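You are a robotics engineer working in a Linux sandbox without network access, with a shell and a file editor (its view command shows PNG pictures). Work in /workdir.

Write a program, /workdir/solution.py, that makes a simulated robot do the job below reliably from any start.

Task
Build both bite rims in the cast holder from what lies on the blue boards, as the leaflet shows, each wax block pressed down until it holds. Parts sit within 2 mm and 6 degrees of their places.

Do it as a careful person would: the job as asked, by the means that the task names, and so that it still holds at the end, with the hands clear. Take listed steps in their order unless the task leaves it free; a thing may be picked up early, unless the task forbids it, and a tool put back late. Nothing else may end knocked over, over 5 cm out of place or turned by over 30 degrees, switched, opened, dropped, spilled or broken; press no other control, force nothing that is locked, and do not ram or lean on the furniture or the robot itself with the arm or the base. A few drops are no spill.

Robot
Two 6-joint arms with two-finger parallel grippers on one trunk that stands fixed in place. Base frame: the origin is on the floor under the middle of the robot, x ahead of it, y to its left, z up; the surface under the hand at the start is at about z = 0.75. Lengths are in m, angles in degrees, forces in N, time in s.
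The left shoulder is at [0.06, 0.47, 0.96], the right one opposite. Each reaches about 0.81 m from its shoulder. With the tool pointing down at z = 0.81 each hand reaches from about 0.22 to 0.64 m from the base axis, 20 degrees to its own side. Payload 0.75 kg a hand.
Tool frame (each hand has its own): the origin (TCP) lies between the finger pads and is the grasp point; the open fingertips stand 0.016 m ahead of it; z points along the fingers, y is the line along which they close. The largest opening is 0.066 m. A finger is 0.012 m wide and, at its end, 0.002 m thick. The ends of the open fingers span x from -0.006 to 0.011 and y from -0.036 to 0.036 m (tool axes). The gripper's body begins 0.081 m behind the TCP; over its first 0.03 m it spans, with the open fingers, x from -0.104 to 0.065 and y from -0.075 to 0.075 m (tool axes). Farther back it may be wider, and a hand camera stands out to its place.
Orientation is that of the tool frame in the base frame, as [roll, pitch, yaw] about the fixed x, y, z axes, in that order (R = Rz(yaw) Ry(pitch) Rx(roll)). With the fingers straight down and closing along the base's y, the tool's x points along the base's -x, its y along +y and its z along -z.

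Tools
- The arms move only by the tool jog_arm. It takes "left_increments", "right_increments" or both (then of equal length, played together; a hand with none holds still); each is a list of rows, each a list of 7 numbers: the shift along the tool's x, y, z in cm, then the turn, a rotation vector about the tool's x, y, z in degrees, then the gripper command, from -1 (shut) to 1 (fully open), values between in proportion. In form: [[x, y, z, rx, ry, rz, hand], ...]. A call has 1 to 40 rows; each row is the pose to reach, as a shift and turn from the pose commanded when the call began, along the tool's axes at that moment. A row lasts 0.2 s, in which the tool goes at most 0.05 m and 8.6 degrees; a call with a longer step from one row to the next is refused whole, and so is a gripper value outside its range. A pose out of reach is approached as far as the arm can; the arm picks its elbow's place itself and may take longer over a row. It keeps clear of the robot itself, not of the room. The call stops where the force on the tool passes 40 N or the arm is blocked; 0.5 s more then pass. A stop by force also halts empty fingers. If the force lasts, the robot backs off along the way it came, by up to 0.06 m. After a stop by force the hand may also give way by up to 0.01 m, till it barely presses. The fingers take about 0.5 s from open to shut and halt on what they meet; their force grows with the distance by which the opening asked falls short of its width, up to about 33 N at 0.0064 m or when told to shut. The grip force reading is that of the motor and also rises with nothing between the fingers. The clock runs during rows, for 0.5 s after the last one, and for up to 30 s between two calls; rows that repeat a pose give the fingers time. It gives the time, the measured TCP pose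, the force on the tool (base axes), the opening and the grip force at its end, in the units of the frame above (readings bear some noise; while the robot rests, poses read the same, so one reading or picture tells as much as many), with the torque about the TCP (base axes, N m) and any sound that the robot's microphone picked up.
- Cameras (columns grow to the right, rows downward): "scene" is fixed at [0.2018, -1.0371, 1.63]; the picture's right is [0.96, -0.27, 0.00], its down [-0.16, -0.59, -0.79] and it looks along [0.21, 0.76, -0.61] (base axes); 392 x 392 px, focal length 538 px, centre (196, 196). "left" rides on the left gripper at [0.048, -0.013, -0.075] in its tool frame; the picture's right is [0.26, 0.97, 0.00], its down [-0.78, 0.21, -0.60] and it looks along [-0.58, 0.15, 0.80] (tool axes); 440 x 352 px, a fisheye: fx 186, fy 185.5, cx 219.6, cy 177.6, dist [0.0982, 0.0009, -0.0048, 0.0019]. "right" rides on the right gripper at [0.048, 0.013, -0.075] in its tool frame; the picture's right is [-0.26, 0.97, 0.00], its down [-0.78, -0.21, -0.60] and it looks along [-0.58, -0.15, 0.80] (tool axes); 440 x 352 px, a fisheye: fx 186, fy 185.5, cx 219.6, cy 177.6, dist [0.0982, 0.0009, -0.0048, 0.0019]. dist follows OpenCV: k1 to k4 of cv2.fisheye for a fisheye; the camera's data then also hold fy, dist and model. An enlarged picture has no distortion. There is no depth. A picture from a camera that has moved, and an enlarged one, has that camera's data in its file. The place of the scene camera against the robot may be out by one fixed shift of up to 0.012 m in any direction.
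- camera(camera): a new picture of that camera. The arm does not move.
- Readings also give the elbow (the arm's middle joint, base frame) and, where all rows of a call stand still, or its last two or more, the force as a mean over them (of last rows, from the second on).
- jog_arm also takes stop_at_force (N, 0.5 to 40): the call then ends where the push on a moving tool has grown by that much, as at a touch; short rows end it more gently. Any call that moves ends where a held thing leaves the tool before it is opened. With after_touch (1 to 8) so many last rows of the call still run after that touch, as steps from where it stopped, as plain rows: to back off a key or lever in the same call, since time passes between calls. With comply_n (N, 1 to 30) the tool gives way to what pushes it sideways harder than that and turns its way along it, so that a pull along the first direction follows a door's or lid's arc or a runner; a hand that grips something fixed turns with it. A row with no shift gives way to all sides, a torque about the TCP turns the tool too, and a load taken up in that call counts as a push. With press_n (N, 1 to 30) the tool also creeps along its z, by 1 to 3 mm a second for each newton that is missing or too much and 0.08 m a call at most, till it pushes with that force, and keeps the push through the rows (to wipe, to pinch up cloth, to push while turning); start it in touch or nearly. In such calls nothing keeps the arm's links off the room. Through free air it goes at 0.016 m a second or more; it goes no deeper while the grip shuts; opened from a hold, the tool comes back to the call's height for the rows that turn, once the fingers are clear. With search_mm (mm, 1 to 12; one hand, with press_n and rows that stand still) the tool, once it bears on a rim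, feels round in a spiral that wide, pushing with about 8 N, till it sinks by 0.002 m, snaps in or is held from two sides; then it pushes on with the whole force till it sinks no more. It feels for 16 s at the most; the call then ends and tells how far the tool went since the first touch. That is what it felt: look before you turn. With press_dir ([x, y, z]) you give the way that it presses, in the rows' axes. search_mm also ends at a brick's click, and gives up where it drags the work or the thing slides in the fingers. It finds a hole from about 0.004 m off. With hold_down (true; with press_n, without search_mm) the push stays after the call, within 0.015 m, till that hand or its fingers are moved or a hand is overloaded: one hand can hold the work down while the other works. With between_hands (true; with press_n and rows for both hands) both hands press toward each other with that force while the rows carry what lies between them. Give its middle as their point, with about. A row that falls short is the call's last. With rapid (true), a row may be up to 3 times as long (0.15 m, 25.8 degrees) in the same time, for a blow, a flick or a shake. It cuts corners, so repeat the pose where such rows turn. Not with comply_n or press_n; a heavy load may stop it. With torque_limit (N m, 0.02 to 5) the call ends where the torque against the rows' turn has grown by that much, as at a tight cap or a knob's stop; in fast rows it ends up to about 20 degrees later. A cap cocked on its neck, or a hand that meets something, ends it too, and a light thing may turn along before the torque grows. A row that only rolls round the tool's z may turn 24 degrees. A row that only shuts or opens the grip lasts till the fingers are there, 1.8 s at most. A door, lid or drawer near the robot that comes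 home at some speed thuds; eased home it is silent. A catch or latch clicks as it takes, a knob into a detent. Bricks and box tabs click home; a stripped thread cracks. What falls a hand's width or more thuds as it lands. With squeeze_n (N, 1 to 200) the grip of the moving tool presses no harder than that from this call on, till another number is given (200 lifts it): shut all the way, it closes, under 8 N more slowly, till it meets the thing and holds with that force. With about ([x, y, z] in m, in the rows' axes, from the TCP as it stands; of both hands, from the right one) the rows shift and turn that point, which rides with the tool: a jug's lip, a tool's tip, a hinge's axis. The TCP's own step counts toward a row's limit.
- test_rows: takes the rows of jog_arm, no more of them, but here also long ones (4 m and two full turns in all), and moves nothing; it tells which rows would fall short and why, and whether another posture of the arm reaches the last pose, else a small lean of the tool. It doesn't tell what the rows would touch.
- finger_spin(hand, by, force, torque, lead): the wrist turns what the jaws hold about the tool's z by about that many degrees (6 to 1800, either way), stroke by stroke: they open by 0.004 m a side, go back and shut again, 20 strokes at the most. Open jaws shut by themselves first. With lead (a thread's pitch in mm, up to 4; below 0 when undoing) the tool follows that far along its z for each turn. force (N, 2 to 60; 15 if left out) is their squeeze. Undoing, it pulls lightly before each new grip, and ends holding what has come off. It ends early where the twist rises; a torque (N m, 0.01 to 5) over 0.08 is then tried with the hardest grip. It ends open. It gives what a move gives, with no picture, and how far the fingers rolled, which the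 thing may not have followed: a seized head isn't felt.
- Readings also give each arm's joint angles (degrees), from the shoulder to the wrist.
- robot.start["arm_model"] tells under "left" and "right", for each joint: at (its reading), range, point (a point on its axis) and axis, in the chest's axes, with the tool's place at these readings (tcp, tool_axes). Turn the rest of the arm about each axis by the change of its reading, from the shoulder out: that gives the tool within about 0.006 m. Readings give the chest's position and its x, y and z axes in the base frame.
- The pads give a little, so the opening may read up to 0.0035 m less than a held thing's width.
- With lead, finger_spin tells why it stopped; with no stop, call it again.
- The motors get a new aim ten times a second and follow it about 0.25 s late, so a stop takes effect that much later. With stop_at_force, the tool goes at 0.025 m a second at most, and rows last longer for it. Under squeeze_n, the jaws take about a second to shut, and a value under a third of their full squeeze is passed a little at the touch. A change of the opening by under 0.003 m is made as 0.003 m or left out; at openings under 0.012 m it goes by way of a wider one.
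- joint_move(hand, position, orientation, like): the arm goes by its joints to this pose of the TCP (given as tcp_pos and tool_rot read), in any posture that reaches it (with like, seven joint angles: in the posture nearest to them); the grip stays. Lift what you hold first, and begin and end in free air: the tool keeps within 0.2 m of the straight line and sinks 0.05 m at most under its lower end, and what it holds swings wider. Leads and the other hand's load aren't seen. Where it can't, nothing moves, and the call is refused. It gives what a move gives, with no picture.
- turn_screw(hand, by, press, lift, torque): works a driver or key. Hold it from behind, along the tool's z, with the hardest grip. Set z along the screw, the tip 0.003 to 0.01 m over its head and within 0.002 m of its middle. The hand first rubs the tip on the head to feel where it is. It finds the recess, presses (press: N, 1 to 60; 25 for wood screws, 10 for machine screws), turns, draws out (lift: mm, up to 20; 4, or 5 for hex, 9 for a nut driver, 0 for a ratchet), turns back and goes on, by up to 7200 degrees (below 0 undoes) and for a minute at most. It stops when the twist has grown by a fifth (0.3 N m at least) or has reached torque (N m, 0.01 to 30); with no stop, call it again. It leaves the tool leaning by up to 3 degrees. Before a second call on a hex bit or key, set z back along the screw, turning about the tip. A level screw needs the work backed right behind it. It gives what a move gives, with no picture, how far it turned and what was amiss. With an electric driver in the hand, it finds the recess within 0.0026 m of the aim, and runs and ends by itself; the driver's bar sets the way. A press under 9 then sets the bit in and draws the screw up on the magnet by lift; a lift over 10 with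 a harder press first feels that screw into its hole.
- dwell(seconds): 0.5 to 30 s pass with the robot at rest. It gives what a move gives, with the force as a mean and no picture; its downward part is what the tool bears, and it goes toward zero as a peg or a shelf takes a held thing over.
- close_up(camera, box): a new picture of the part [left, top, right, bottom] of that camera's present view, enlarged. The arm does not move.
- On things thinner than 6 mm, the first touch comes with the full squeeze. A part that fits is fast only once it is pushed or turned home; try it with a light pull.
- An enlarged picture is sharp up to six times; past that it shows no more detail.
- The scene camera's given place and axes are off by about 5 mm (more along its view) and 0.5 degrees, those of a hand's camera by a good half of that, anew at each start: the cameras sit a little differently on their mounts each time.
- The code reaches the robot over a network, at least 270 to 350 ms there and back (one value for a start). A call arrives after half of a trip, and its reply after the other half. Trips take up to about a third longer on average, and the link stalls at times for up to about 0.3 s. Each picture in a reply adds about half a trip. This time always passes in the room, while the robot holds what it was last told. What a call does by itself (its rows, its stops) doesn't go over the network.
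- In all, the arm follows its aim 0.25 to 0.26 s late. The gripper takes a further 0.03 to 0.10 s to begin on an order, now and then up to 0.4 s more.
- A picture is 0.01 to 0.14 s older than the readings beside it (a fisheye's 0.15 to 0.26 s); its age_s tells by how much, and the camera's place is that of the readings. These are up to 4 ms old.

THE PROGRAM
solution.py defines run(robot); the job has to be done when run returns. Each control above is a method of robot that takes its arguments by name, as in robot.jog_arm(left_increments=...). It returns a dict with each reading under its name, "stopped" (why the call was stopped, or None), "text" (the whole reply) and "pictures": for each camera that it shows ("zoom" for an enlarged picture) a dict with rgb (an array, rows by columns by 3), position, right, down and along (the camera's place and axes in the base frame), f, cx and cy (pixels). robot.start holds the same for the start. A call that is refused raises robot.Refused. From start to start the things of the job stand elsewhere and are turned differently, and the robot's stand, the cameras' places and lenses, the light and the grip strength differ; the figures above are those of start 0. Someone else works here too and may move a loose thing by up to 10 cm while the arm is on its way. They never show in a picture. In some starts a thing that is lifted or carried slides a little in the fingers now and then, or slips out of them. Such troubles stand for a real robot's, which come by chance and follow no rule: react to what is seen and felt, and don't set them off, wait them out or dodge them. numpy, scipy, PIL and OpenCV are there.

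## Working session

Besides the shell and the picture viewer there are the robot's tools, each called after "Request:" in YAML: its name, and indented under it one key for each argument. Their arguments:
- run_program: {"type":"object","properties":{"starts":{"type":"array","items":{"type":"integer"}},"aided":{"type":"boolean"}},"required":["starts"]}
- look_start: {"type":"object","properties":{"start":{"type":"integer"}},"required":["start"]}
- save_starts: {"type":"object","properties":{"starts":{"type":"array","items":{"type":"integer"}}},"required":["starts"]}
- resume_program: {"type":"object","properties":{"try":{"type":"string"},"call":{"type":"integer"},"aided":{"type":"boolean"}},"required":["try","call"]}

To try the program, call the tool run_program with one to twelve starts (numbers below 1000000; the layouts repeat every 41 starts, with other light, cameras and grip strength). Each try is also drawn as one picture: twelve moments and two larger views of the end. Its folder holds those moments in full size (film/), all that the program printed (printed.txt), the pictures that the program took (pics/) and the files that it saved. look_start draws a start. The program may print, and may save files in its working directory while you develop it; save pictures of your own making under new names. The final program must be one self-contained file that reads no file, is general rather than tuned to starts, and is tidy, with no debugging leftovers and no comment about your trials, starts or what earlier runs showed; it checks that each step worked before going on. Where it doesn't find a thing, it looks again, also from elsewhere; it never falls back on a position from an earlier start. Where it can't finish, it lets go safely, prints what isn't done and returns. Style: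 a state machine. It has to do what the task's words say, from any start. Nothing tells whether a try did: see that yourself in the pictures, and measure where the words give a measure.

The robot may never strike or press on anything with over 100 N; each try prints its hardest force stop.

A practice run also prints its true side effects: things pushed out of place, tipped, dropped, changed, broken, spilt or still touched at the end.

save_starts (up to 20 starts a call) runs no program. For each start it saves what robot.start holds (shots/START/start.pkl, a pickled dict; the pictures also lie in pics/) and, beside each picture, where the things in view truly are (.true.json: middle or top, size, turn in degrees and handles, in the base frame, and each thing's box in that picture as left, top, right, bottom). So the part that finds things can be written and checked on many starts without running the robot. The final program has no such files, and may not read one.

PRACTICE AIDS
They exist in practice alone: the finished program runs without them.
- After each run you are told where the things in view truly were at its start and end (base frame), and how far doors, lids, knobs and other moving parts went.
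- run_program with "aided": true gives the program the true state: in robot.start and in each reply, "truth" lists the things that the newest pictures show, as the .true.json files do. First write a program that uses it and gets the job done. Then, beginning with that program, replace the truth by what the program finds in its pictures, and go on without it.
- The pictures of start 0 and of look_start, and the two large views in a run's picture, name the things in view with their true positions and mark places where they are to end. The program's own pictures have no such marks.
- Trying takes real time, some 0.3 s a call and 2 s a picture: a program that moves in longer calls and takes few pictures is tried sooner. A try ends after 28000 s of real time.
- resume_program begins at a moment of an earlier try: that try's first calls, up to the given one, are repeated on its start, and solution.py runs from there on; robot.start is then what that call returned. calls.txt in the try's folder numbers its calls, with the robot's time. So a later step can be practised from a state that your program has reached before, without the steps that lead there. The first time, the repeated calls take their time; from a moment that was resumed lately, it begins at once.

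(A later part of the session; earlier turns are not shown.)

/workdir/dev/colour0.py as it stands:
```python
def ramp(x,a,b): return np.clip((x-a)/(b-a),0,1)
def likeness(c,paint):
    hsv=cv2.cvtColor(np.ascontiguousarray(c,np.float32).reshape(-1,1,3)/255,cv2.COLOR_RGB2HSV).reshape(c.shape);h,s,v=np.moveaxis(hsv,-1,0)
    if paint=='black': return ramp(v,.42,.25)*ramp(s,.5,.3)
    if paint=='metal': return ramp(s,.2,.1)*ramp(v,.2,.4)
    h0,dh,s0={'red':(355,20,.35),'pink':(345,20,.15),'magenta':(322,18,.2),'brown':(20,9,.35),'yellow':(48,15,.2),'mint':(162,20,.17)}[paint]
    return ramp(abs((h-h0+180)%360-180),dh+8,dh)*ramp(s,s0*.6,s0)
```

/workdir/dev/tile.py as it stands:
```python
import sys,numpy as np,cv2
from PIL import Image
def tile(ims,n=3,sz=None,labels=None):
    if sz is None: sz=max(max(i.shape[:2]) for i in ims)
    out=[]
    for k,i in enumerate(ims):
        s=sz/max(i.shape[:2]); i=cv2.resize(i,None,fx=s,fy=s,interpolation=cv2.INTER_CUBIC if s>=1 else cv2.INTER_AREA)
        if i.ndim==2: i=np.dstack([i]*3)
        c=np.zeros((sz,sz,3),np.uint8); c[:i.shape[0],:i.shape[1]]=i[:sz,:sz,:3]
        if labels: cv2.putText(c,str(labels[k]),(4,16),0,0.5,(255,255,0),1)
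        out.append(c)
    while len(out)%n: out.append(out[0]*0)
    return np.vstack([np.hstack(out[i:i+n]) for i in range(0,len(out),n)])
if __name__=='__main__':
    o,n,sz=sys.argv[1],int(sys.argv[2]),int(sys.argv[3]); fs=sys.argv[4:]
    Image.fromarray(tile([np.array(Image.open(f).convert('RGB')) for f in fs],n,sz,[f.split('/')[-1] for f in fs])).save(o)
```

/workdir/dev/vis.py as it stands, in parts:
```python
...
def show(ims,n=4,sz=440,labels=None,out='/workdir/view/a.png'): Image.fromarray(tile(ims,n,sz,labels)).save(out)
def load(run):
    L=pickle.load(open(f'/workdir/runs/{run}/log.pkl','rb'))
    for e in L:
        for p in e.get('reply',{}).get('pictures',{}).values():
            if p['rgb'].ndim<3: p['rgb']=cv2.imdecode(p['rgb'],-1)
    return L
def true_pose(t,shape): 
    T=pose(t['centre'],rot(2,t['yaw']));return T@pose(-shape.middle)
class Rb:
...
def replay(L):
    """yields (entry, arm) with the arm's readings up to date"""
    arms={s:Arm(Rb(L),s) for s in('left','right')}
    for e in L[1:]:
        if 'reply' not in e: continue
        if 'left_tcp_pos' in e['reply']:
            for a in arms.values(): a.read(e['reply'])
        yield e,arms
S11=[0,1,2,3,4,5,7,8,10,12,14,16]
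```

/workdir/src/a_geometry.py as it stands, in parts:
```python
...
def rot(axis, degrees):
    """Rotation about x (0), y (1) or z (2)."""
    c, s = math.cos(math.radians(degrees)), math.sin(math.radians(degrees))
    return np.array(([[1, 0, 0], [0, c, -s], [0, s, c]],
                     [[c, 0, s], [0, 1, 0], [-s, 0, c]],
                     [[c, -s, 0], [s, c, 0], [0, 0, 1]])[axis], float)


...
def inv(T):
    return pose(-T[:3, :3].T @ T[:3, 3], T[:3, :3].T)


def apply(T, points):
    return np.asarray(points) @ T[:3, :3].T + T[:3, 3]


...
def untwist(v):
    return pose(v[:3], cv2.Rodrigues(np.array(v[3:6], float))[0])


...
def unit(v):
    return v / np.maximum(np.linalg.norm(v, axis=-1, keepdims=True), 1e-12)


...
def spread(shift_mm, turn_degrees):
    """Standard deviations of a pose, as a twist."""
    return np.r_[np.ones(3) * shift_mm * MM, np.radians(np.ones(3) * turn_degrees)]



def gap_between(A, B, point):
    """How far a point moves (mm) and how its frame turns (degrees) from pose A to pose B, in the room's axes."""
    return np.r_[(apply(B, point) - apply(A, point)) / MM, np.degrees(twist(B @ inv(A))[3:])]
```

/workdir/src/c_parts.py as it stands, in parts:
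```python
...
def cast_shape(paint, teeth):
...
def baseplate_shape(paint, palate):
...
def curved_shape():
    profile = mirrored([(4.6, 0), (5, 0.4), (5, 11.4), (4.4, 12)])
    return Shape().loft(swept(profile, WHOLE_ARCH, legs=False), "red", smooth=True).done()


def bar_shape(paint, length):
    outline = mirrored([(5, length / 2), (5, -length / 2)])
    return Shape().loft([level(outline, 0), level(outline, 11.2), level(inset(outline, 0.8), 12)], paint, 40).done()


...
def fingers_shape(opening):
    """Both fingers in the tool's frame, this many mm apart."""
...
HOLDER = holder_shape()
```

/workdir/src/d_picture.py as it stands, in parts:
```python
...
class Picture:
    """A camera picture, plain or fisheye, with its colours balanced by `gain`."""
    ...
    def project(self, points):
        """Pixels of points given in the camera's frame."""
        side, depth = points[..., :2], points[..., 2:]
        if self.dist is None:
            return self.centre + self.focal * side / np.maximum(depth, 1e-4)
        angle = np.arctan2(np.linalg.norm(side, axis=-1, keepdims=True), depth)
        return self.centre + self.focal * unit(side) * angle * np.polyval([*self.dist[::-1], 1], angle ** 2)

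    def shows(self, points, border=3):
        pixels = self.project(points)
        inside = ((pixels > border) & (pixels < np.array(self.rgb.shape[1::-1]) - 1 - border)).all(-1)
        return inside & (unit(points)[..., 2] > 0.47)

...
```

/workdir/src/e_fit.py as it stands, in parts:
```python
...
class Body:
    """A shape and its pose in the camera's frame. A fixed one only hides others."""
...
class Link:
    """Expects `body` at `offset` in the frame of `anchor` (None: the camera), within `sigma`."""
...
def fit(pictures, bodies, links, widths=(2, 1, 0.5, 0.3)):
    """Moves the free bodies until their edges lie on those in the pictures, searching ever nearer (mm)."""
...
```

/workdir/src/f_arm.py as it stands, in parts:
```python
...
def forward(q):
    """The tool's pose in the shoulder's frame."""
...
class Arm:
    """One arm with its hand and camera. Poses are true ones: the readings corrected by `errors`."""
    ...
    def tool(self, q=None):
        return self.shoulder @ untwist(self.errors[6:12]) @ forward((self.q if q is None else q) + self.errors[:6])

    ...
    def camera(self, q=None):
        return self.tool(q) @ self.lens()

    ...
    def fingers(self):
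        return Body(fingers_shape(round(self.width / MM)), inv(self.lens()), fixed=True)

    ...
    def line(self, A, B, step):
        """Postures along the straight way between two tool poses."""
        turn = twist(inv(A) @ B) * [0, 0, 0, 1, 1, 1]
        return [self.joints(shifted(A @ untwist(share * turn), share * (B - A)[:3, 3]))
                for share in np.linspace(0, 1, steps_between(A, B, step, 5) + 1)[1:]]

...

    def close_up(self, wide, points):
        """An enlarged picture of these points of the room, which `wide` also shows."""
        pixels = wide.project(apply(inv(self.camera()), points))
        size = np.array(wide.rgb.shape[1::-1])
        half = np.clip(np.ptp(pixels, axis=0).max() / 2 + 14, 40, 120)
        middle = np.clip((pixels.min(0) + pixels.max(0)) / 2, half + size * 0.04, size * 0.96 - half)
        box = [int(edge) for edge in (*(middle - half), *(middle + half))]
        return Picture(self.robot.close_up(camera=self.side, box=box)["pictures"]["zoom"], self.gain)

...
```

```bash
cd /workdir/dev; cat >> ../src/g_find.py <<'E'
E
cat > t.py <<'E'
from vis import *
from scipy.optimize import least_squares
D=pickle.load(open('hv.pkl','rb'));CAL={}
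for s in S11:
    L=load(f'011_start{s}')
    for side in('left','right'):
        V=[v for v in D[s,side] if v['score']>.45];a=Arm(Rb(L),side)
        def res(x,raw=False):
            a.errors=x[:18]*Arm.ERROR_SPREAD;W=V[0]['W']@untwist(np.array([x[18],x[19],0,0,0,x[20]])*spread(1,1));W[2,3]=.75
            out=np.array([gap_between(W,a.camera(v['q'])@v['B'],[0,0,.012]) for v in V])
            if raw: return out
            return np.r_[(out/[.3,.3,.4,.2,.2,.12]).ravel(),x[:18]]
        r=least_squares(res,np.zeros(21));o=res(r.x,True)
        print(s,side[0],len(V),'rms',np.sqrt((o**2).mean(0)),'dq',a.errors[:6].round(1),'base',(a.errors[6:12]/spread(1,1)).round(1),'cam',(a.errors[12:]/spread(1,1)).round(1),'holder',r.x[18:].round(1))
        CAL[s,side]=a.errors.copy()
pickle.dump(CAL,open('cal.pkl','wb'))
E
python t.py
```

```text
0 l 6 rms [0.13 0.15 0.22 0.17 0.12 0.11] dq [ 0.  -0.1 -0.  -0.1  0.4  1.8] base [-0.   0.   1.2  0.3  0.2  0. ] cam [-0.6 -1.9  0.9  0.4 -0.1 -0. ] holder [ 1.2 -0.2 -0.2]
0 r 6 rms [0.22 0.2  0.17 0.09 0.07 0.05] dq [-0.  -0.4 -0.3  1.1 -0.5  4.2] base [-0.  -0.  -1.4  0.3  0.6  0. ] cam [-2.5  1.9  3.1  0.   0.1  0.2] holder [ 0.7 -4.1  0.6]
1 l 5 rms [0.04 0.2  0.24 0.06 0.06 0.06] dq [ 0.  -0.  -0.  -0.7  0.7  0.2] base [ 0.   0.   2.3  0.3 -0.   0. ] cam [-1.9  1.4 -0.3  0.  -0.2 -0.1] holder [ 2.   4.2 -0.7]
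1 r 5 rms [0.1  0.12 0.13 0.16 0.04 0.06] dq [-0.  -0.   0.   3.   0.6 -3.3] base [ 0.   0.  -0.1 -0.2 -0.2 -0. ] cam [-1.5 -0.3  0.5 -0.  -0.2 -0.1] holder [13.4 -2.   0.1]
2 l 6 rms [0.09 0.1  0.13 0.11 0.11 0.04] dq [-0.  -0.4 -0.2  2.6 -0.7 -0.1] base [ 0.  -0.  -1.6  0.2  0.4 -0. ] cam [-1.8  2.2  3.   0.2 -0.1 -0. ] holder [-2.7 10.5  1.1]
2 r 6 rms [0.27 0.25 0.14 0.1  0.13 0.04] dq [ 0.  -0.3  0.1 -2.1 -0.4 -2.1] base [-0.   0.  -0.5 -0.3  0.2  0. ] cam [-1.7 -0.   5.9  0.2 -0.1 -0.1] holder [ 9.7  3.4 -0.2]
3 l 5 rms [0.14 0.12 0.37 0.14 0.15 0.05] dq [-0.  -0.2 -0.1  0.3  1.1  0.5] base [-0.  -0.   2.5  0.1  0.6 -0. ] cam [ 1.5 -1.4  1.8  0.   0.2  0.1] holder [ 0.8 -4.1 -0.5]
3 r 5 rms [0.13 0.12 0.16 0.09 0.19 0.04] dq [-0.   0.1 -0.2  1.7  1.2  2.8] base [ 0.  -0.  -0.6  0.3  0.3 -0. ] cam [-0.2  1.   4.2 -0.  -0.1 -0.1] holder [-6.1 -9.2  1. ]
4 l 4 rms [0.13 0.08 0.26 0.22 0.06 0.1 ] dq [-0.  -0.1 -0.   1.7  0.7 -2.1] base [ 0.   0.   1.2 -0.   0.3 -0. ] cam [-0.3  3.9  1.4  0.1  0.1  0. ] holder [2.7 5.3 0.6]
4 r 5 rms [0.06 0.11 0.2  0.19 0.13 0.12] dq [-0.  -0.4 -0.3  0.3  1.8  1.4] base [ 0.   0.   2.3 -0.3  0.5  0. ] cam [-1.5 -1.9 -7.   0.4  0.1  0.1] holder [-5.6 -0.2  0.1]
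5 l 5 rms [0.17 0.1  0.44 0.14 0.13 0.07] dq [-0.  -0.1 -0.1  4.1 -0.5 -4.9] base [-0.  -0.  -0.4  0.2  0.2  0. ] cam [-0.8 -0.7 -1.1 -0.1  0.1  0. ] holder [15.5 -8.9  1.1]
5 r 3 rms [0.01 0.05 0.15 0.01 0.18 0.05] dq [-0.  -0.  -0.1  0.4 -0.6 -0.5] base [ 0.  -0.  -0.4 -0.1  0.1 -0. ] cam [ 2.1  1.1 -0.6  0.2 -0.  -0. ] holder [1.3 0.2 0.4]
7 l 6 rms [0.09 0.1  0.27 0.22 0.19 0.05] dq [-0.  -0.8 -0.3 -1.7 -0.6 -4. ] base [ 0.   0.  -0.2  0.4  0.5 -0. ] cam [-1.7 -0.4  4.9  0.   0.1  0.1] holder [ 3.2 -3.3 -0.5]
7 r 6 rms [0.11 0.15 0.28 0.06 0.1  0.05] dq [ 0.  -0.2  0.3 -0.3  1.   2.4] base [-0.   0.   4.7 -0.2  0.5 -0. ] cam [-0.8 -0.6 -2.9  0.  -0.1 -0.1] holder [-2.1 -4.4 -0.2]
8 l 6 rms [0.1  0.09 0.25 0.11 0.15 0.06] dq [ 0.  -0.3 -0.2 -1.7  0.1 -1.5] base [0.  0.  3.3 0.1 0.6 0. ] cam [ 0.1 -2.  -2.1 -0.2 -0.  -0. ] holder [ 5.2 -5.7 -0.6]
8 r 6 rms [0.14 0.08 0.16 0.07 0.15 0.07] dq [ 0.  -0.  -0.  -3.5 -0.3 -2.8] base [ 0.  -0.   4.5 -0.4  0.5 -0. ] cam [ 0.4  3.4 -0.5 -0.1  0.2  0.1] holder [12.2  6.  -0.8]
10 l 6 rms [0.13 0.17 0.2  0.11 0.1  0.06] dq [ 0.  -0.3 -0.1 -0.7 -1.5  1.7] base [0.  0.  1.9 0.2 0.3 0. ] cam [-2.7  1.1  4.1 -0.1  0.1  0.1] holder [2.1 3.4 0. ]
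10 r 6 rms [0.07 0.12 0.15 0.13 0.18 0.03] dq [-0.  -0.5  0.3  3.6  0.   1.1] base [ 0.  -0.   0.2  0.4  0.7 -0. ] cam [-4.6 -1.2  8.1  0.  -0.2 -0.1] holder [-12.5  -9.5   1.7]
12 l 5 rms [0.17 0.11 0.37 0.09 0.09 0.05] dq [ 0.  -0.1 -0.2 -4.5  0.3  1.6] base [0.  0.  3.6 0.1 0.4 0. ] cam [ 2.1 -1.1 -1.3 -0.2 -0.1 -0.1] holder [ 15.3 -13.6  -2.2]
12 r 6 rms [0.26 0.37 0.32 0.13 0.15 0.09] dq [ 0.  -0.5  0.4  0.5 -0.2 -1.2] base [ 0.  -0.  -0.1  0.1  0.6 -0. ] cam [-2.4 -1.1  2.6  0.   0.1  0.1] holder [-1.4 -3.3 -0.1]
14 l 5 rms [0.1  0.1  0.24 0.13 0.12 0.07] dq [-0.  -0.3 -0.1  3.1  1.3  1.1] base [ 0.  -0.   0.8  0.4  0.4 -0. ] cam [ 1.3 -1.9 -6.3  0.2 -0.1 -0.1] holder [  2.3 -10.1   1.1]
14 r 5 rms [0.07 0.15 0.21 0.19 0.14 0.06] dq [ 0.   0.1 -0.3  1.   1.4 -2. ] base [-0.   0.  -1.3  0.1 -0.  -0. ] cam [ 2.1  2.2  3.1  0.3 -0.  -0. ] holder [6.4 0.5 0. ]
16 l 6 rms [0.18 0.08 0.16 0.14 0.17 0.04] dq [ 0.  -0.5 -0.1  1.4 -1.  -1. ] base [-0.  -0.   3.   0.6  0.5  0. ] cam [ 2.8 -1.2 -2.1  0.3  0.2  0.1] holder [-2.3  7.3 -0.2]
16 r 6 rms [0.14 0.11 0.09 0.11 0.14 0.05] dq [-0.  -0.3  0.   0.  -1.8  3.1] base [ 0.  -0.   1.2  0.2  0.7  0. ] cam [0.7 0.5 0.8 0.  0.1 0.1] holder [ 0.8  5.4 -0.2]
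```

```bash
cd /workdir/dev; cat > t.py <<'E'
from vis import *
from scipy.optimize import least_squares
D=pickle.load(open('hv.pkl','rb'));CAL={}
SP=np.r_[0.6, 0.6, 0.6, 2.5, 1.5, 3, spread(20, 0.6), spread(3, 0.25)]
for s in S11:
    L=load(f'011_start{s}')
    for side in('left','right'):
        V=[v for v in D[s,side] if v['score']>.45];a=Arm(Rb(L),side);q0=a.q
        def res(x,raw=False):
            a.errors=x[:18]*SP;W=V[0]['W']@untwist(np.array([x[18],x[19],0,0,0,x[20]])*spread(1,1));W[2,3]=.75
            out=np.array([gap_between(W,a.camera(v['q'])@v['B'],[0,0,.012]) for v in V])
            if raw: return out
            return np.r_[(out/[.3,.3,.4,.2,.2,.12]).ravel(),x[:18],x[18:]/.3]
        r=least_squares(res,np.zeros(21));o=res(r.x,True)
        te=np.mean([gap_between(a.shoulder@forward(v['q']),a.tool(v['q']),[0,0,0]) for v in V],0)
        print(s,side[0],len(V),'%.1f'%r.cost,'dq',a.errors[:6].round(1),'base',(a.errors[6:12]/spread(1,1)).round(1),'tcp err',te.round(1),'at start',gap_between(a.shoulder@forward(q0),a.tool(q0),[0,0,0]).round(1)[:3])
        CAL[s,side]=a.errors.copy()
pickle.dump(CAL,open('cal.pkl','wb'))
E
python t.py
```

```text
0 l 6 10.3 dq [ 0.1 -0.1 -0.  -0.1  0.4  1.8] base [-0.3 -1.2  1.6  0.3  0.2  0.1] tcp err [ 0.1  0.7 -0.4  0.5 -0.  -1.5] at start [-0.2  0.1  0.3]
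0 r 6 8.7 dq [-0.2 -0.4 -0.2  1.1 -0.5  4.3] base [-3.3 -1.4 -1.9  0.3  0.6 -0.2] tcp err [-1.9  1.3  2.3  2.2  0.9 -4.8] at start [-1.1  0.1 -0.4]
1 l 5 4.4 dq [ 0.3  0.  -0.1 -0.7  0.7  0.1] base [-0.6 -1.6  3.1  0.4  0.   0.3] tcp err [0.9 2.8 0.3 0.3 0.8 0.6] at start [-1.  -0.1  1.9]
1 r 5 5.6 dq [-0.1 -0.   0.   3.   0.6 -3.4] base [ 9.3 -7.8 -0.2 -0.2 -0.2 -0.1] tcp err [ 3.  -5.6 -1.8  0.1  1.7  2.1] at start [ 0.4 -4.1  0.1]
2 l 6 6.1 dq [-0.4 -0.4 -0.2  2.6 -0.7 -0. ] base [-2.7 -1.9 -2.1  0.1  0.4 -0.4] tcp err [-0.3 -3.6 -1.4  1.1 -2.2 -1.7] at start [ 1.4 -0.8 -1. ]
2 r 6 11.1 dq [ 0.1 -0.3  0.1 -2.1 -0.4 -2.1] base [-5.6  6.  -0.6 -0.3  0.2  0.1] tcp err [-2.5  5.4 -0.8 -1.3 -2.5  2.6] at start [-0.4  4.  -1.6]
3 l 5 8.0 dq [ 0.2 -0.2 -0.1  0.3  1.1  0.4] base [ 0.2 -2.8  3.   0.2  0.6  0.2] tcp err [ 1.6  3.  -1.4  1.   0.7 -0. ] at start [2.1 2.6 1.3]
3 r 5 7.3 dq [-0.4  0.1 -0.2  1.7  1.3  3. ] base [ 3.2 -0.2 -0.8  0.3  0.2 -0.4] tcp err [ 2.6 -5.  -1.8  1.5  2.4 -4.2] at start [ 1.  -3.   0.4]
4 l 4 7.3 dq [-0.2 -0.1 -0.1  1.7  0.7 -1.9] base [ 1.9 -1.1  1.8 -0.   0.4 -0.2] tcp err [-1.4 -1.2 -1.1  0.8  0.5  0.6] at start [2.7 1.8 1.3]
4 r 5 13.0 dq [-0.  -0.3 -0.3  0.3  1.8  1.4] base [ 5.1  0.6  3.2 -0.3  0.6 -0. ] tcp err [ 1.3 -2.8  0.3 -0.5  1.5 -1.7] at start [ 1.9 -3.   2.7]
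5 l 5 11.4 dq [-0.5 -0.1 -0.1  4.1 -0.5 -4.8] base [-4.1 -5.7 -0.5  0.2  0.2 -0.5] tcp err [-2.4 -6.6 -0.9  1.3 -1.5  2.2] at start [ 3.8 -4.2 -0.4]
5 r 3 2.5 dq [-0.1 -0.  -0.1  0.4 -0.6 -0.3] base [-2.4  1.4 -0.6 -0.1  0.  -0.1] tcp err [ 0.3  0.9 -0.2  0.4 -0.2 -0.1] at start [-0.6  2.8 -1. ]
7 l 6 13.3 dq [ 0.2 -0.8 -0.3 -1.7 -0.6 -4.1] base [-2.3  2.2 -0.3  0.4  0.5  0.2] tcp err [-0.9 -1.8  2.3 -1.6  0.5  4.9] at start [-1.4 -2.3  1.9]
7 r 6 6.1 dq [ 0.1 -0.1  0.3 -0.3  1.   2.4] base [ 6.4  0.4  5.7 -0.3  0.5  0.1] tcp err [ 2.8 -3.  -0.8 -0.7  1.5 -1.9] at start [ 3.7 -2.9  1.3]
8 l 6 7.2 dq [ 0.3 -0.2 -0.3 -1.7  0.1 -1.5] base [-0.   3.   4.3  0.2  0.6  0.3] tcp err [ 0.3  2.2  3.4 -1.5  1.8  2.4] at start [-0.4  0.4  3.4]
8 r 6 7.6 dq [ 0.3  0.1 -0.1 -3.5 -0.4 -2.9] base [-3.5  5.   6.  -0.4  0.5  0.3] tcp err [-0.9  4.4  0.6 -2.9 -2.8  4.1] at start [4.1 4.2 1.6]
10 l 6 7.4 dq [-0.  -0.2 -0.1 -0.7 -1.5  1.7] base [-3.6  2.   2.4  0.2  0.3 -0. ] tcp err [-1.5 -3.3  3.  -1.2 -0.9 -1.3] at start [-0.4 -3.8  2.1]
10 r 6 14.3 dq [-0.7 -0.5  0.3  3.6  0.   1.3] base [-0.4 -1.3  0.2  0.4  0.6 -0.7] tcp err [ 1.1 -4.   2.   3.1  3.3 -3.5] at start [-1.9 -2.5  3.2]
12 l 5 10.3 dq [ 0.9 -0.  -0.3 -4.5  0.2  1.3] base [-1.   2.7  4.6  0.2  0.4  0.9] tcp err [ 3.   6.4  3.3 -2.7  2.9  1.7] at start [-2.7  0.3  4.4]
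12 r 6 15.6 dq [ 0.  -0.5  0.4  0.5 -0.2 -1.2] base [ 4.2 -2.  -0.1  0.2  0.6  0. ] tcp err [ 1.3 -0.3  0.3  0.4  0.4  1.1] at start [ 2.2 -1.6 -0.1]
14 l 5 9.8 dq [-0.4 -0.3 -0.2  3.1  1.3  1.2] base [ 4.  -2.5  1.1  0.3  0.5 -0.4] tcp err [ 0.4 -0.5 -1.6  3.3 -1.1 -2.8] at start [4.1 3.  0.5]
14 r 5 8.3 dq [-0.   0.1 -0.3  1.   1.4 -2. ] base [ 5.6 -1.8 -1.7  0.1 -0.1 -0. ] tcp err [ 2.7 -3.6 -2.  -1.1  0.7  1.1] at start [ 0.9 -3.8  0. ]
16 l 6 9.3 dq [ 0.1 -0.4 -0.1  1.4 -1.  -1. ] base [-8.  -4.6  4.   0.6  0.5  0.1] tcp err [-1.5 -3.3  0.9  0.3 -1.3  0.8] at start [-1.9 -1.3  2.7]
16 r 6 6.4 dq [ 0.1 -0.3 -0.  -0.  -1.8  3.1] base [-3.9 -1.8  1.5  0.2  0.7  0.1] tcp err [-2.8  4.9  3.4  2.4  0.  -2.6] at start [-1.2  3.7  2.5]
```

```bash
cd /workdir/dev; cat >> vis.py <<'E'
SHAPES={'mint upper jaw cast':cast_shape('mint',False),'yellow lower jaw cast':cast_shape('yellow',True),'upper baseplate':baseplate_shape('magenta',True),'lower baseplate':baseplate_shape('brown',False),'curved wax block':curved_shape(),'straight red wax block':bar_shape('red',24),'straight pink wax block':bar_shape('pink',29)}
PAINT={k:v.paint[0] for k,v in SHAPES.items()}
def mask_of(pic,body,erode=0):
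    m=np.zeros(pic.rgb.shape[:2],'u1');P=apply(body.T,body.shape.triangles)
    if (unit(P)[...,2]<.3).any() and pic.dist is None: P=P[(unit(P)[...,2]>.3).all(1)]
    for t in pic.project(P): cv2.fillConvexPoly(m,np.round(np.clip(t,-2000,2000)*16).astype(np.int32),1,8,4)
    if erode>0: m=cv2.erode(m,np.ones((2*erode+1,)*2))
    if erode<0: m=cv2.dilate(m,np.ones((1-2*erode,)*2))
    return m>0
E
cat > label.py <<'E'
from vis import *
CAL=pickle.load(open('cal.pkl','rb'));OUT=[];ims=[];lab=[]
for s in S11:
    L=load(f'011_start{s}')
    for n,(e,arms) in enumerate(replay(L)):
        if e.get('tag') not in('cand','survey','holder'): continue
        a=arms[e['kw']['camera']];a.errors=CAL[s,a.side];shot=list(e['reply']['pictures'].values())[0];p=Picture(shot);C=a.camera();B=[]
        for t in e['reply']['truth']:
            sh=SHAPES.get(t['name']) or (HOLDER if 'holder' in t['name'] else None)
            if sh is None: continue
            b=Body(sh,inv(C)@true_pose(t,sh));b.t=t
            if p.shows(apply(b.T,sh.middle)) and np.linalg.norm(b.T[:3,3])<.36: B.append(b)
        F=a.fingers()
        for b in B:
            T0=b.T.copy();fit([p],[b,F],[Link(None,b,T0,spread(2,1.5+b.t['tilt']))],(2,1.5,1,.5,.3));b.g=gap_between(C@T0,C@b.T,b.shape.middle)
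        OUT.append(dict(s=s,side=a.side,n=n+1,tag=e['tag'],call=e['call'],shot=shot,C=C,q=a.q,F=F.T,parts=[dict(t=b.t,T=b.T,score=b.score,seen=b.seen,g=b.g) for b in B],truth=e['reply']['truth']))
pickle.dump(OUT,open('lab.pkl','wb'))
for k in SHAPES:
    for call in('close_up','camera'):
        X=[p for o in OUT if o['call']==call for p in o['parts'] if p['t']['name']==k and p['t']['tilt']==0]
        sc=np.array([p['score'] for p in X]);g=np.array([p['g'] for p in X if p['score']>.4])
        print(k,call,len(X),np.percentile(sc,[5,25,50,75]),g.mean(0),g.std(0))
E
time python label.py
```

```text
mint upper jaw cast close_up 10 [0.26 0.51 0.55 0.59] [-0.43  0.55  1.66 -0.08  0.13 -0.15] [1.1  0.66 0.86 0.93 0.52 0.3 ]
mint upper jaw cast camera 39 [0.01 0.32 0.41 0.53] [-0.74  0.19  2.11  0.   -0.09 -0.15] [1.55 1.15 1.63 1.69 1.02 0.6 ]
yellow lower jaw cast close_up 23 [0.39 0.57 0.59 0.6 ] [ 0.17 -0.11  0.95  0.07  0.54  0.19] [1.3  0.88 1.12 0.67 0.61 0.35]
yellow lower jaw cast camera 77 [0.12 0.38 0.44 0.54] [-0.27  0.07  1.53 -0.08 -0.06  0.14] [1.69 1.43 1.75 1.76 1.56 0.57]
upper baseplate close_up 24 [0.   0.31 0.53 0.71] [-0.84  0.26 -1.62  0.12 -0.34 -0.05] [2.03 1.   1.37 1.08 1.19 0.78]
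upper baseplate camera 92 [0.   0.59 0.67 0.72] [-0.83  0.36 -0.62  0.11 -0.17 -0.01] [1.38 1.1  1.05 0.64 0.62 0.41]
lower baseplate close_up 16 [0.21 0.58 0.64 0.67] [ 0.59 -0.1  -1.88 -0.42  0.37  0.06] [1.58 0.99 1.47 0.57 0.66 0.34]
lower baseplate camera 61 [0.06 0.57 0.64 0.68] [ 0.02 -0.3  -1.18  0.09  0.43  0.14] [1.86 1.28 1.07 0.59 0.58 0.4 ]
curved wax block close_up 43 [0.77 0.82 0.84 0.85] [-0.1  -0.03 -0.93  0.21  0.16 -0.  ] [0.93 1.06 1.04 0.62 0.59 0.42]
curved wax block camera 83 [0.36 0.57 0.78 0.83] [-0.28  0.11  0.32  0.01  0.32 -0.02] [0.89 1.25 0.84 0.67 0.64 0.48]
straight red wax block close_up 94 [0.   0.7  0.72 0.74] [-0.38 -0.14  0.77  0.17  0.14  0.09] [0.83 0.88 0.91 1.14 1.45 0.4 ]
straight red wax block camera 200 [0.   0.47 0.63 0.69] [-0.34 -0.19  0.67  0.3   0.22  0.04] [0.86 0.97 0.86 1.27 1.57 0.49]
straight pink wax block close_up 86 [0.   0.65 0.7  0.73] [-0.36 -0.16  0.86 -0.4   0.67  0.11] [0.92 0.86 0.93 1.26 1.36 0.51]
straight pink wax block camera 187 [0.   0.26 0.37 0.52] [-0.22 -0.2   0.27 -0.42  0.33  0.04] [1.   0.77 0.6  1.25 1.16 0.5 ]
real	0m23.173s
user	0m31.033s
sys	0m0.842s
```

```bash
cd /workdir/dev; cat > t.py <<'E'
from vis import *
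D=pickle.load(open('lab.pkl','rb'));S={};rng=np.random.default_rng(0)
def add(k,o,px,n=300):
    if len(px)>5: S.setdefault((o['s'],o['side'],o['call']),{}).setdefault(k,[]).append(px[rng.integers(len(px),size=min(n,len(px)))])
for o in D:
    p=Picture(o['shot']);F=Body(fingers_shape(66),o['F']);fm=mask_of(p,F,-6);M=[]
    for t in o['truth']:
        sh=SHAPES.get(t['name']) or (HOLDER if 'holder' in t['name'] else None)
        if sh is not None: M.append((t,mask_of(p,Body(sh,inv(o['C'])@true_pose(t,sh)),-5)))
    for q in o['parts']:
        nm=q['t']['name']
        if q['score']<.3: continue
        other=np.any([fm]+[m for t,m in M if t is not q['t'] and t['centre']!=q['t']['centre']],0)
        if nm in SHAPES: add(PAINT[nm],o,p.rgb[mask_of(p,Body(SHAPES[nm],q['T']),2 if o['call']=='close_up' else 1)&~other])
        else:
            P=apply(q['T'],np.c_[rng.uniform(-.008,.008,200),rng.uniform(-.038,.038,200),np.full(200,.012)]);ok=p.shows(P);px=p.project(P[ok]).round().astype(int);px=px[~other[px[:,1],px[:,0]]];add('metal',o,p.rgb[px[:,1],px[:,0]])
    add('black',o,p.rgb[mask_of(p,F,3)])
    allm=np.any([fm]+[m for t,m in M],0)
    P=np.c_[rng.uniform(.3,.5,3000),rng.uniform(-.4,.5,3000),np.full(3000,.75)];onb=np.zeros(3000,bool);near=onb.copy()
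    for t in o['truth']:
        if 'rim board' in t['name']:
            l=abs((P-t['centre'])@rot(2,t['yaw']))[:,:2]-np.array(t['size'][:2])/2;onb|=(l<-.015).all(1);near|=(l<.015).all(1)
    Q=apply(inv(o['C']),P);ok=p.shows(Q)&(np.linalg.norm(Q,axis=1)<.36);px=p.project(Q).round().astype(int);ok[ok]=~allm[px[ok,1],px[ok,0]]
    if o['call']=='close_up': ok&=True
    add('board',o,p.rgb[px[ok&onb,1],px[ok&onb,0]]);add('table',o,p.rgb[px[ok&~near,1],px[ok&~near,0]])
S={k:{c:np.concatenate(x) for c,x in v.items()} for k,v in S.items()};pickle.dump(S,open('col.pkl','wb'))
def lc(c): l=np.log(c+1);return np.c_[l[:,0]-l[:,1],l[:,2]-l[:,1]]
for k,v in S.items():
    print('%2d %s %s'%(k[0],k[1][0],k[2][:2]),' '.join('%s %5.2f %5.2f %3d|'%(c[:3],*np.median(lc(v[c]),0),np.median(v[c].max(1))) if c in v else ' '*20 for c in('table','board','metal','black','red','pink','yellow','mint')))
E
python t.py
```

```text
 0 l ca tab -0.00 -0.09 134| boa -0.24  0.25 197| met  0.06 -0.03 247| bla  0.09 -0.09  38| red  0.78 -0.11 220|                                           min -0.11 -0.08 231|
 0 l cl tab -0.00 -0.09  87| boa -0.25  0.27 145| met  0.06 -0.01 189| bla  0.09 -0.06  23| red  1.02 -0.14 174|                                           min -0.21 -0.13 205|
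 0 r ca tab -0.03 -0.07 132| boa -0.27  0.27 201| met  0.03 -0.02 245| bla  0.07 -0.06  37| red  0.74 -0.10 213| pin  0.35  0.04 200| yel  0.04 -0.18 234|                     
 0 r cl tab -0.03 -0.08  89| boa -0.27  0.29 146| met  0.03 -0.02 201| bla  0.07 -0.07  24| red  0.96 -0.11 189| pin  0.47  0.05 175| yel  0.12 -0.34 235|                     
 1 l ca tab -0.06 -0.03 148| boa -0.29  0.29 215| met  0.01  0.02 202| bla  0.02 -0.03  40| red  0.64 -0.05 225| pin  0.24  0.05 208|                      min -0.12 -0.01 237|
 1 l cl tab -0.06 -0.04 114| boa -0.28  0.29 192| met  0.01  0.02 155| bla  0.02 -0.02  36| red  0.78 -0.05 229| pin  0.40  0.06 204|                      min -0.14 -0.00 254|
 1 r ca tab -0.04 -0.04 148| boa -0.28  0.29 227| met  0.03  0.01 182| bla  0.06 -0.03  42| red  0.52 -0.04 225| pin  0.32  0.05 235| yel  0.03 -0.11 244|                     
 1 r cl tab -0.04 -0.04 104| boa -0.29  0.31 154| met  0.03  0.01 145| bla  0.04 -0.02  32| red  0.85 -0.06 222| pin  0.29  0.07 246| yel  0.10 -0.32 223|                     
 2 l ca tab -0.05 -0.04 117| boa -0.29  0.31 187| met  0.01  0.01 222| bla  0.04 -0.03  31| red  0.63 -0.03 210|                      yel  0.10 -0.32 199| min -0.23 -0.07 205|
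 2 l cl tab -0.04 -0.04  81| boa -0.27  0.30 152| met  0.02  0.02 201| bla  0.02 -0.02  25| red  0.85 -0.07 218|                      yel  0.13 -0.37 152| min -0.26 -0.09 164|
 2 r ca tab -0.05 -0.04 179| boa -0.31  0.27 254| met  0.00  0.00 254| bla  0.05 -0.02  47| red  0.78 -0.01 213| pin  0.03  0.03 252| yel  0.02 -0.24 250|                     
 2 r cl tab -0.05 -0.05 118| boa -0.31  0.34 201| met  0.02 -0.00 204| bla  0.03 -0.02  36|                      pin  0.24  0.09 254| yel  0.11 -0.35 189|                     
 3 l ca tab -0.10  0.01 160| boa -0.33  0.31 240| met -0.04  0.06 207| bla -0.03  0.03  45| red  0.49 -0.00 231| pin  0.13  0.05 227| yel  0.04 -0.25 203| min -0.14 -0.00 244|
 3 l cl tab -0.12  0.01 123| boa -0.38  0.36 196| met -0.04  0.06 172| bla -0.03  0.03  36| red  0.72 -0.01 234| pin  0.26  0.10 247|                      min -0.22 -0.01 253|
 3 r ca tab -0.09 -0.01 162| boa -0.31  0.27 249| met -0.03  0.04 204| bla -0.01  0.02  48| red  0.45 -0.02 242| pin  0.12  0.05 246| yel  0.03 -0.23 250|                     
 3 r cl tab -0.10 -0.01 118| boa -0.35  0.34 201| met -0.03  0.04 185| bla -0.01  0.01  35| red  0.72 -0.02 227| pin  0.25  0.09 254| yel  0.07 -0.31 203|                     
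 4 l ca tab -0.05 -0.05 172| boa -0.26  0.24 240| met  0.02  0.02 183| bla  0.02 -0.04  46| red  0.25 -0.05 246| pin  0.09  0.03 250|                      min -0.14 -0.01 252|
 4 l cl tab -0.06 -0.04 138| boa -0.28  0.28 207| met  0.01  0.01 167| bla  0.01 -0.03  43| red  0.63 -0.07 254|                                           min -0.25 -0.08 225|
 4 r ca tab -0.09 -0.02 196| boa -0.29  0.12 254| met -0.00  0.00 254| bla -0.00  0.00  56| red  0.27 -0.02 244| pin  0.08  0.02 242| yel  0.00 -0.14 254|                     
 4 r cl tab -0.09 -0.02 155| boa -0.31  0.31 240| met -0.03  0.02 231| bla -0.02 -0.01  44| red  0.42 -0.03 254| pin  0.02  0.02 254| yel  0.08 -0.33 244|                     
 5 l ca tab -0.07 -0.01 179| boa -0.27  0.23 254| met  0.00  0.04 205| bla  0.01  0.01  49| red  0.30 -0.00 248|                                           min -0.11 -0.00 253|
 5 l cl tab -0.07 -0.01 136| boa -0.28  0.31 219| met  0.00  0.04 185| bla -0.00  0.01  45| red  0.65 -0.02 252|                                           min -0.28 -0.06 216|
 5 r ca tab -0.05 -0.02 165| boa -0.26  0.23 238| met  0.01  0.01 172| bla  0.05 -0.01  50| red  0.51 -0.03 214| pin  0.27  0.05 226| yel  0.04 -0.19 214|                     
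 5 r cl tab -0.06 -0.03  93| boa -0.33  0.34 179| met  0.01  0.02 142| bla  0.05  0.01  38| red  0.92 -0.06 197| pin  0.43  0.07 208| yel  0.12 -0.35 179|                     
 7 l ca tab -0.01 -0.14 138| boa -0.23  0.21 207| met  0.03 -0.05 250| bla  0.09 -0.14  43| red  0.80 -0.15 208| pin  0.24 -0.01 232| yel  0.06 -0.32 246| min -0.19 -0.14 236|
 7 l cl tab -0.01 -0.14 102| boa -0.25  0.22 155| met  0.04 -0.06 232| bla  0.06 -0.14  32| red  0.80 -0.15 228| pin  0.39 -0.01 240| yel  0.12 -0.41 249| min -0.22 -0.17 209|
 7 r ca tab -0.06 -0.10 174| boa -0.29  0.23 234| met  0.01 -0.05 216| bla  0.05 -0.08  52| red  0.84 -0.15 116| pin  0.18  0.02 243| yel  0.02 -0.26 240|                     
 7 r cl tab -0.06 -0.11 118| boa -0.30  0.26 183| met  0.01 -0.05 179| bla  0.03 -0.08  38|                      pin  0.37  0.02 254| yel  0.11 -0.41 226|                     
 8 l ca tab -0.07 -0.04 129| boa -0.32  0.31 198| met -0.01  0.02 208| bla  0.02 -0.02  37| red  0.64 -0.04 231| pin  0.20  0.06 236| yel  0.07 -0.31 227| min -0.23 -0.05 232|
 8 l cl tab -0.07 -0.04 109| boa -0.32  0.32 175| met -0.01  0.03 182| bla  0.01 -0.01  32| red  0.80 -0.06 231| pin  0.36  0.07 236|                      min -0.27 -0.07 236|
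 8 r ca tab -0.09 -0.03 148| boa -0.35  0.30 224| met -0.03  0.01 208| bla -0.00 -0.02  40| red  0.50 -0.04 223| pin  0.11  0.04 227| yel  0.02 -0.27 246|                     
 8 r cl tab -0.09 -0.04 108| boa -0.37  0.33 167| met -0.03  0.02 157| bla -0.01 -0.02  33| red  0.84 -0.07 226| pin  0.33  0.07 243| yel  0.07 -0.34 218|                     
10 l ca tab -0.09 -0.04 168| boa -0.32  0.27 242| met -0.01  0.00 252| bla -0.01 -0.04  46| red  0.41 -0.04 246| pin  0.05  0.01 248| yel  0.01 -0.21 250| min -0.10 -0.00 253|
10 l cl tab -0.10 -0.04 128| boa -0.34  0.31 185| met -0.02  0.01 213| bla -0.03 -0.02  36| red  0.68 -0.06 245| pin  0.17  0.05 253|                      min -0.25 -0.06 253|
10 r ca tab -0.09 -0.02 182| boa -0.32  0.19 254| met -0.03  0.01 253| bla -0.01 -0.00  51| red  0.33 -0.02 251| pin  0.05  0.02 249| yel  0.00 -0.15 254|                     
10 r cl tab -0.10 -0.02 137| boa -0.36  0.33 221| met -0.03  0.02 225| bla -0.02  0.00  38| red  0.66 -0.04 253| pin  0.20  0.08 253| yel  0.00 -0.24 254|                     
12 l ca tab -0.05  0.01 144| boa -0.29  0.34 220| met  0.02  0.07 218| bla  0.03  0.03  44| red  0.59 -0.00 224| pin  0.32  0.09 172| yel  0.03 -0.18 247| min -0.21 -0.01 219|
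12 l cl tab -0.05  0.01 113| boa -0.30  0.36 174| met  0.02  0.07 173| bla  0.02  0.03  37| red  0.78 -0.01 237|                      yel  0.10 -0.28 228| min -0.25 -0.02 206|
12 r ca tab -0.08 -0.00 142| boa -0.35  0.34 215| met -0.02  0.05 175| bla  0.00  0.01  40| red  0.55 -0.02 206| pin  0.14  0.08 215| yel  0.02 -0.22 225| min -0.26 -0.01 217|
12 r cl tab -0.09 -0.01 100| boa -0.36  0.36 171| met -0.02  0.05 147| bla -0.01  0.02  30| red  0.79 -0.03 208| pin  0.34  0.11 215| yel  0.08 -0.31 195| min  0.02 -0.04  34|
14 l ca tab -0.07 -0.01 152| boa -0.31  0.32 225| met -0.00  0.04 196| bla  0.02  0.01  44| red  0.40 -0.01 240|                      yel  0.01 -0.15 237| min -0.25 -0.03 243|
14 l cl tab -0.07 -0.02 121| boa -0.32  0.34 178| met -0.01  0.04 162| bla  0.01  0.01  36| red  0.75 -0.03 237|                                           min -0.25 -0.04 250|
14 r ca tab -0.06 -0.04 154| boa -0.30  0.30 232| met  0.01  0.01 154| bla  0.06 -0.02  43| red  0.59 -0.05 231| pin  0.09  0.03 245| yel  0.00 -0.15 250|                     
14 r cl tab -0.06 -0.05  98| boa -0.32  0.32 167| met  0.01  0.01 122| bla  0.02 -0.01  29| red  0.93 -0.08 213| pin  0.38  0.07 222| yel  0.12 -0.36 194|                     
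16 l ca tab -0.04 -0.05 151| boa -0.26  0.27 222| met  0.00 -0.00 253| bla  0.05 -0.04  44| red  0.46 -0.03 235| pin  0.08  0.01 239| yel  0.02 -0.15 240| min -0.11 -0.01 240|
16 l cl tab -0.04 -0.06 122| boa -0.27  0.29 173| met  0.01  0.00 223| bla  0.04 -0.03  37| red  0.78 -0.07 234| pin  0.19  0.05 252| yel  0.14 -0.42 115| min -0.20 -0.06 240|
16 r ca tab -0.02 -0.06 153| boa -0.24  0.24 229| met  0.04 -0.01 210| bla  0.09 -0.05  47| red  0.70 -0.05 216| pin  0.19  0.03 246| yel  0.04 -0.15 247| min -0.21 -0.05 216|
16 r cl tab -0.02 -0.07 116| boa -0.28  0.30 177| met  0.04 -0.01 178| bla  0.08 -0.05  36| red  0.90 -0.10 205| pin  0.43  0.05 243| yel  0.05 -0.24 240|                     
```

```bash
cd /workdir/dev; cat > t.py <<'E'
from vis import *
S=pickle.load(open('col.pkl','rb'));A={}
for (s,side,call),v in S.items():
    b=np.median(S[s,side,'camera']['black']/S[s,side,'camera']['black'].mean(1,keepdims=True),0);g=np.array([1.02,1,.99])/b
    for c,x in v.items():
        y=x*g;w=np.clip((x.max(1,keepdims=True)-225)/25,0,1);A.setdefault((c,call),[]).append(y*(1-w)+x*w)
ims=[];lab=[]
for call in('close_up','camera'):
  for c in('red','pink','magenta','brown','yellow','mint','table','board','metal','black'):
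    x=np.concatenate(A[c,call]).astype('f4');h,s,v=cv2.cvtColor(x[:,None]/255,cv2.COLOR_RGB2HSV)[:,0].T
    im=np.full((380,380,3),255,'u1')
    for r in np.arange(.2,1,.2): cv2.circle(im,(190,190),int(r*210),(200,200,200))
    for a in range(0,360,30): cv2.line(im,(190,190),(int(190+200*np.cos(np.radians(a))),int(190-200*np.sin(np.radians(a)))),(200,200,200))
    X=np.clip(190+210*s*np.cos(np.radians(h)),0,379).astype(int);Y=np.clip(190-210*s*np.sin(np.radians(h)),0,379).astype(int)
    im[Y,X]=np.where(v[:,None]>.95,[255,0,0],np.where(v[:,None]>.6,[0,150,0],np.where(v[:,None]>.3,[0,0,255],[0,0,0])))
    ims.append(im);lab.append(c+' '+call);cv2.putText(im,c+' '+call,(4,370),0,.6,(0,0,0))
show(ims,5,380)
E
python t.py
```

```text
(no output)
```

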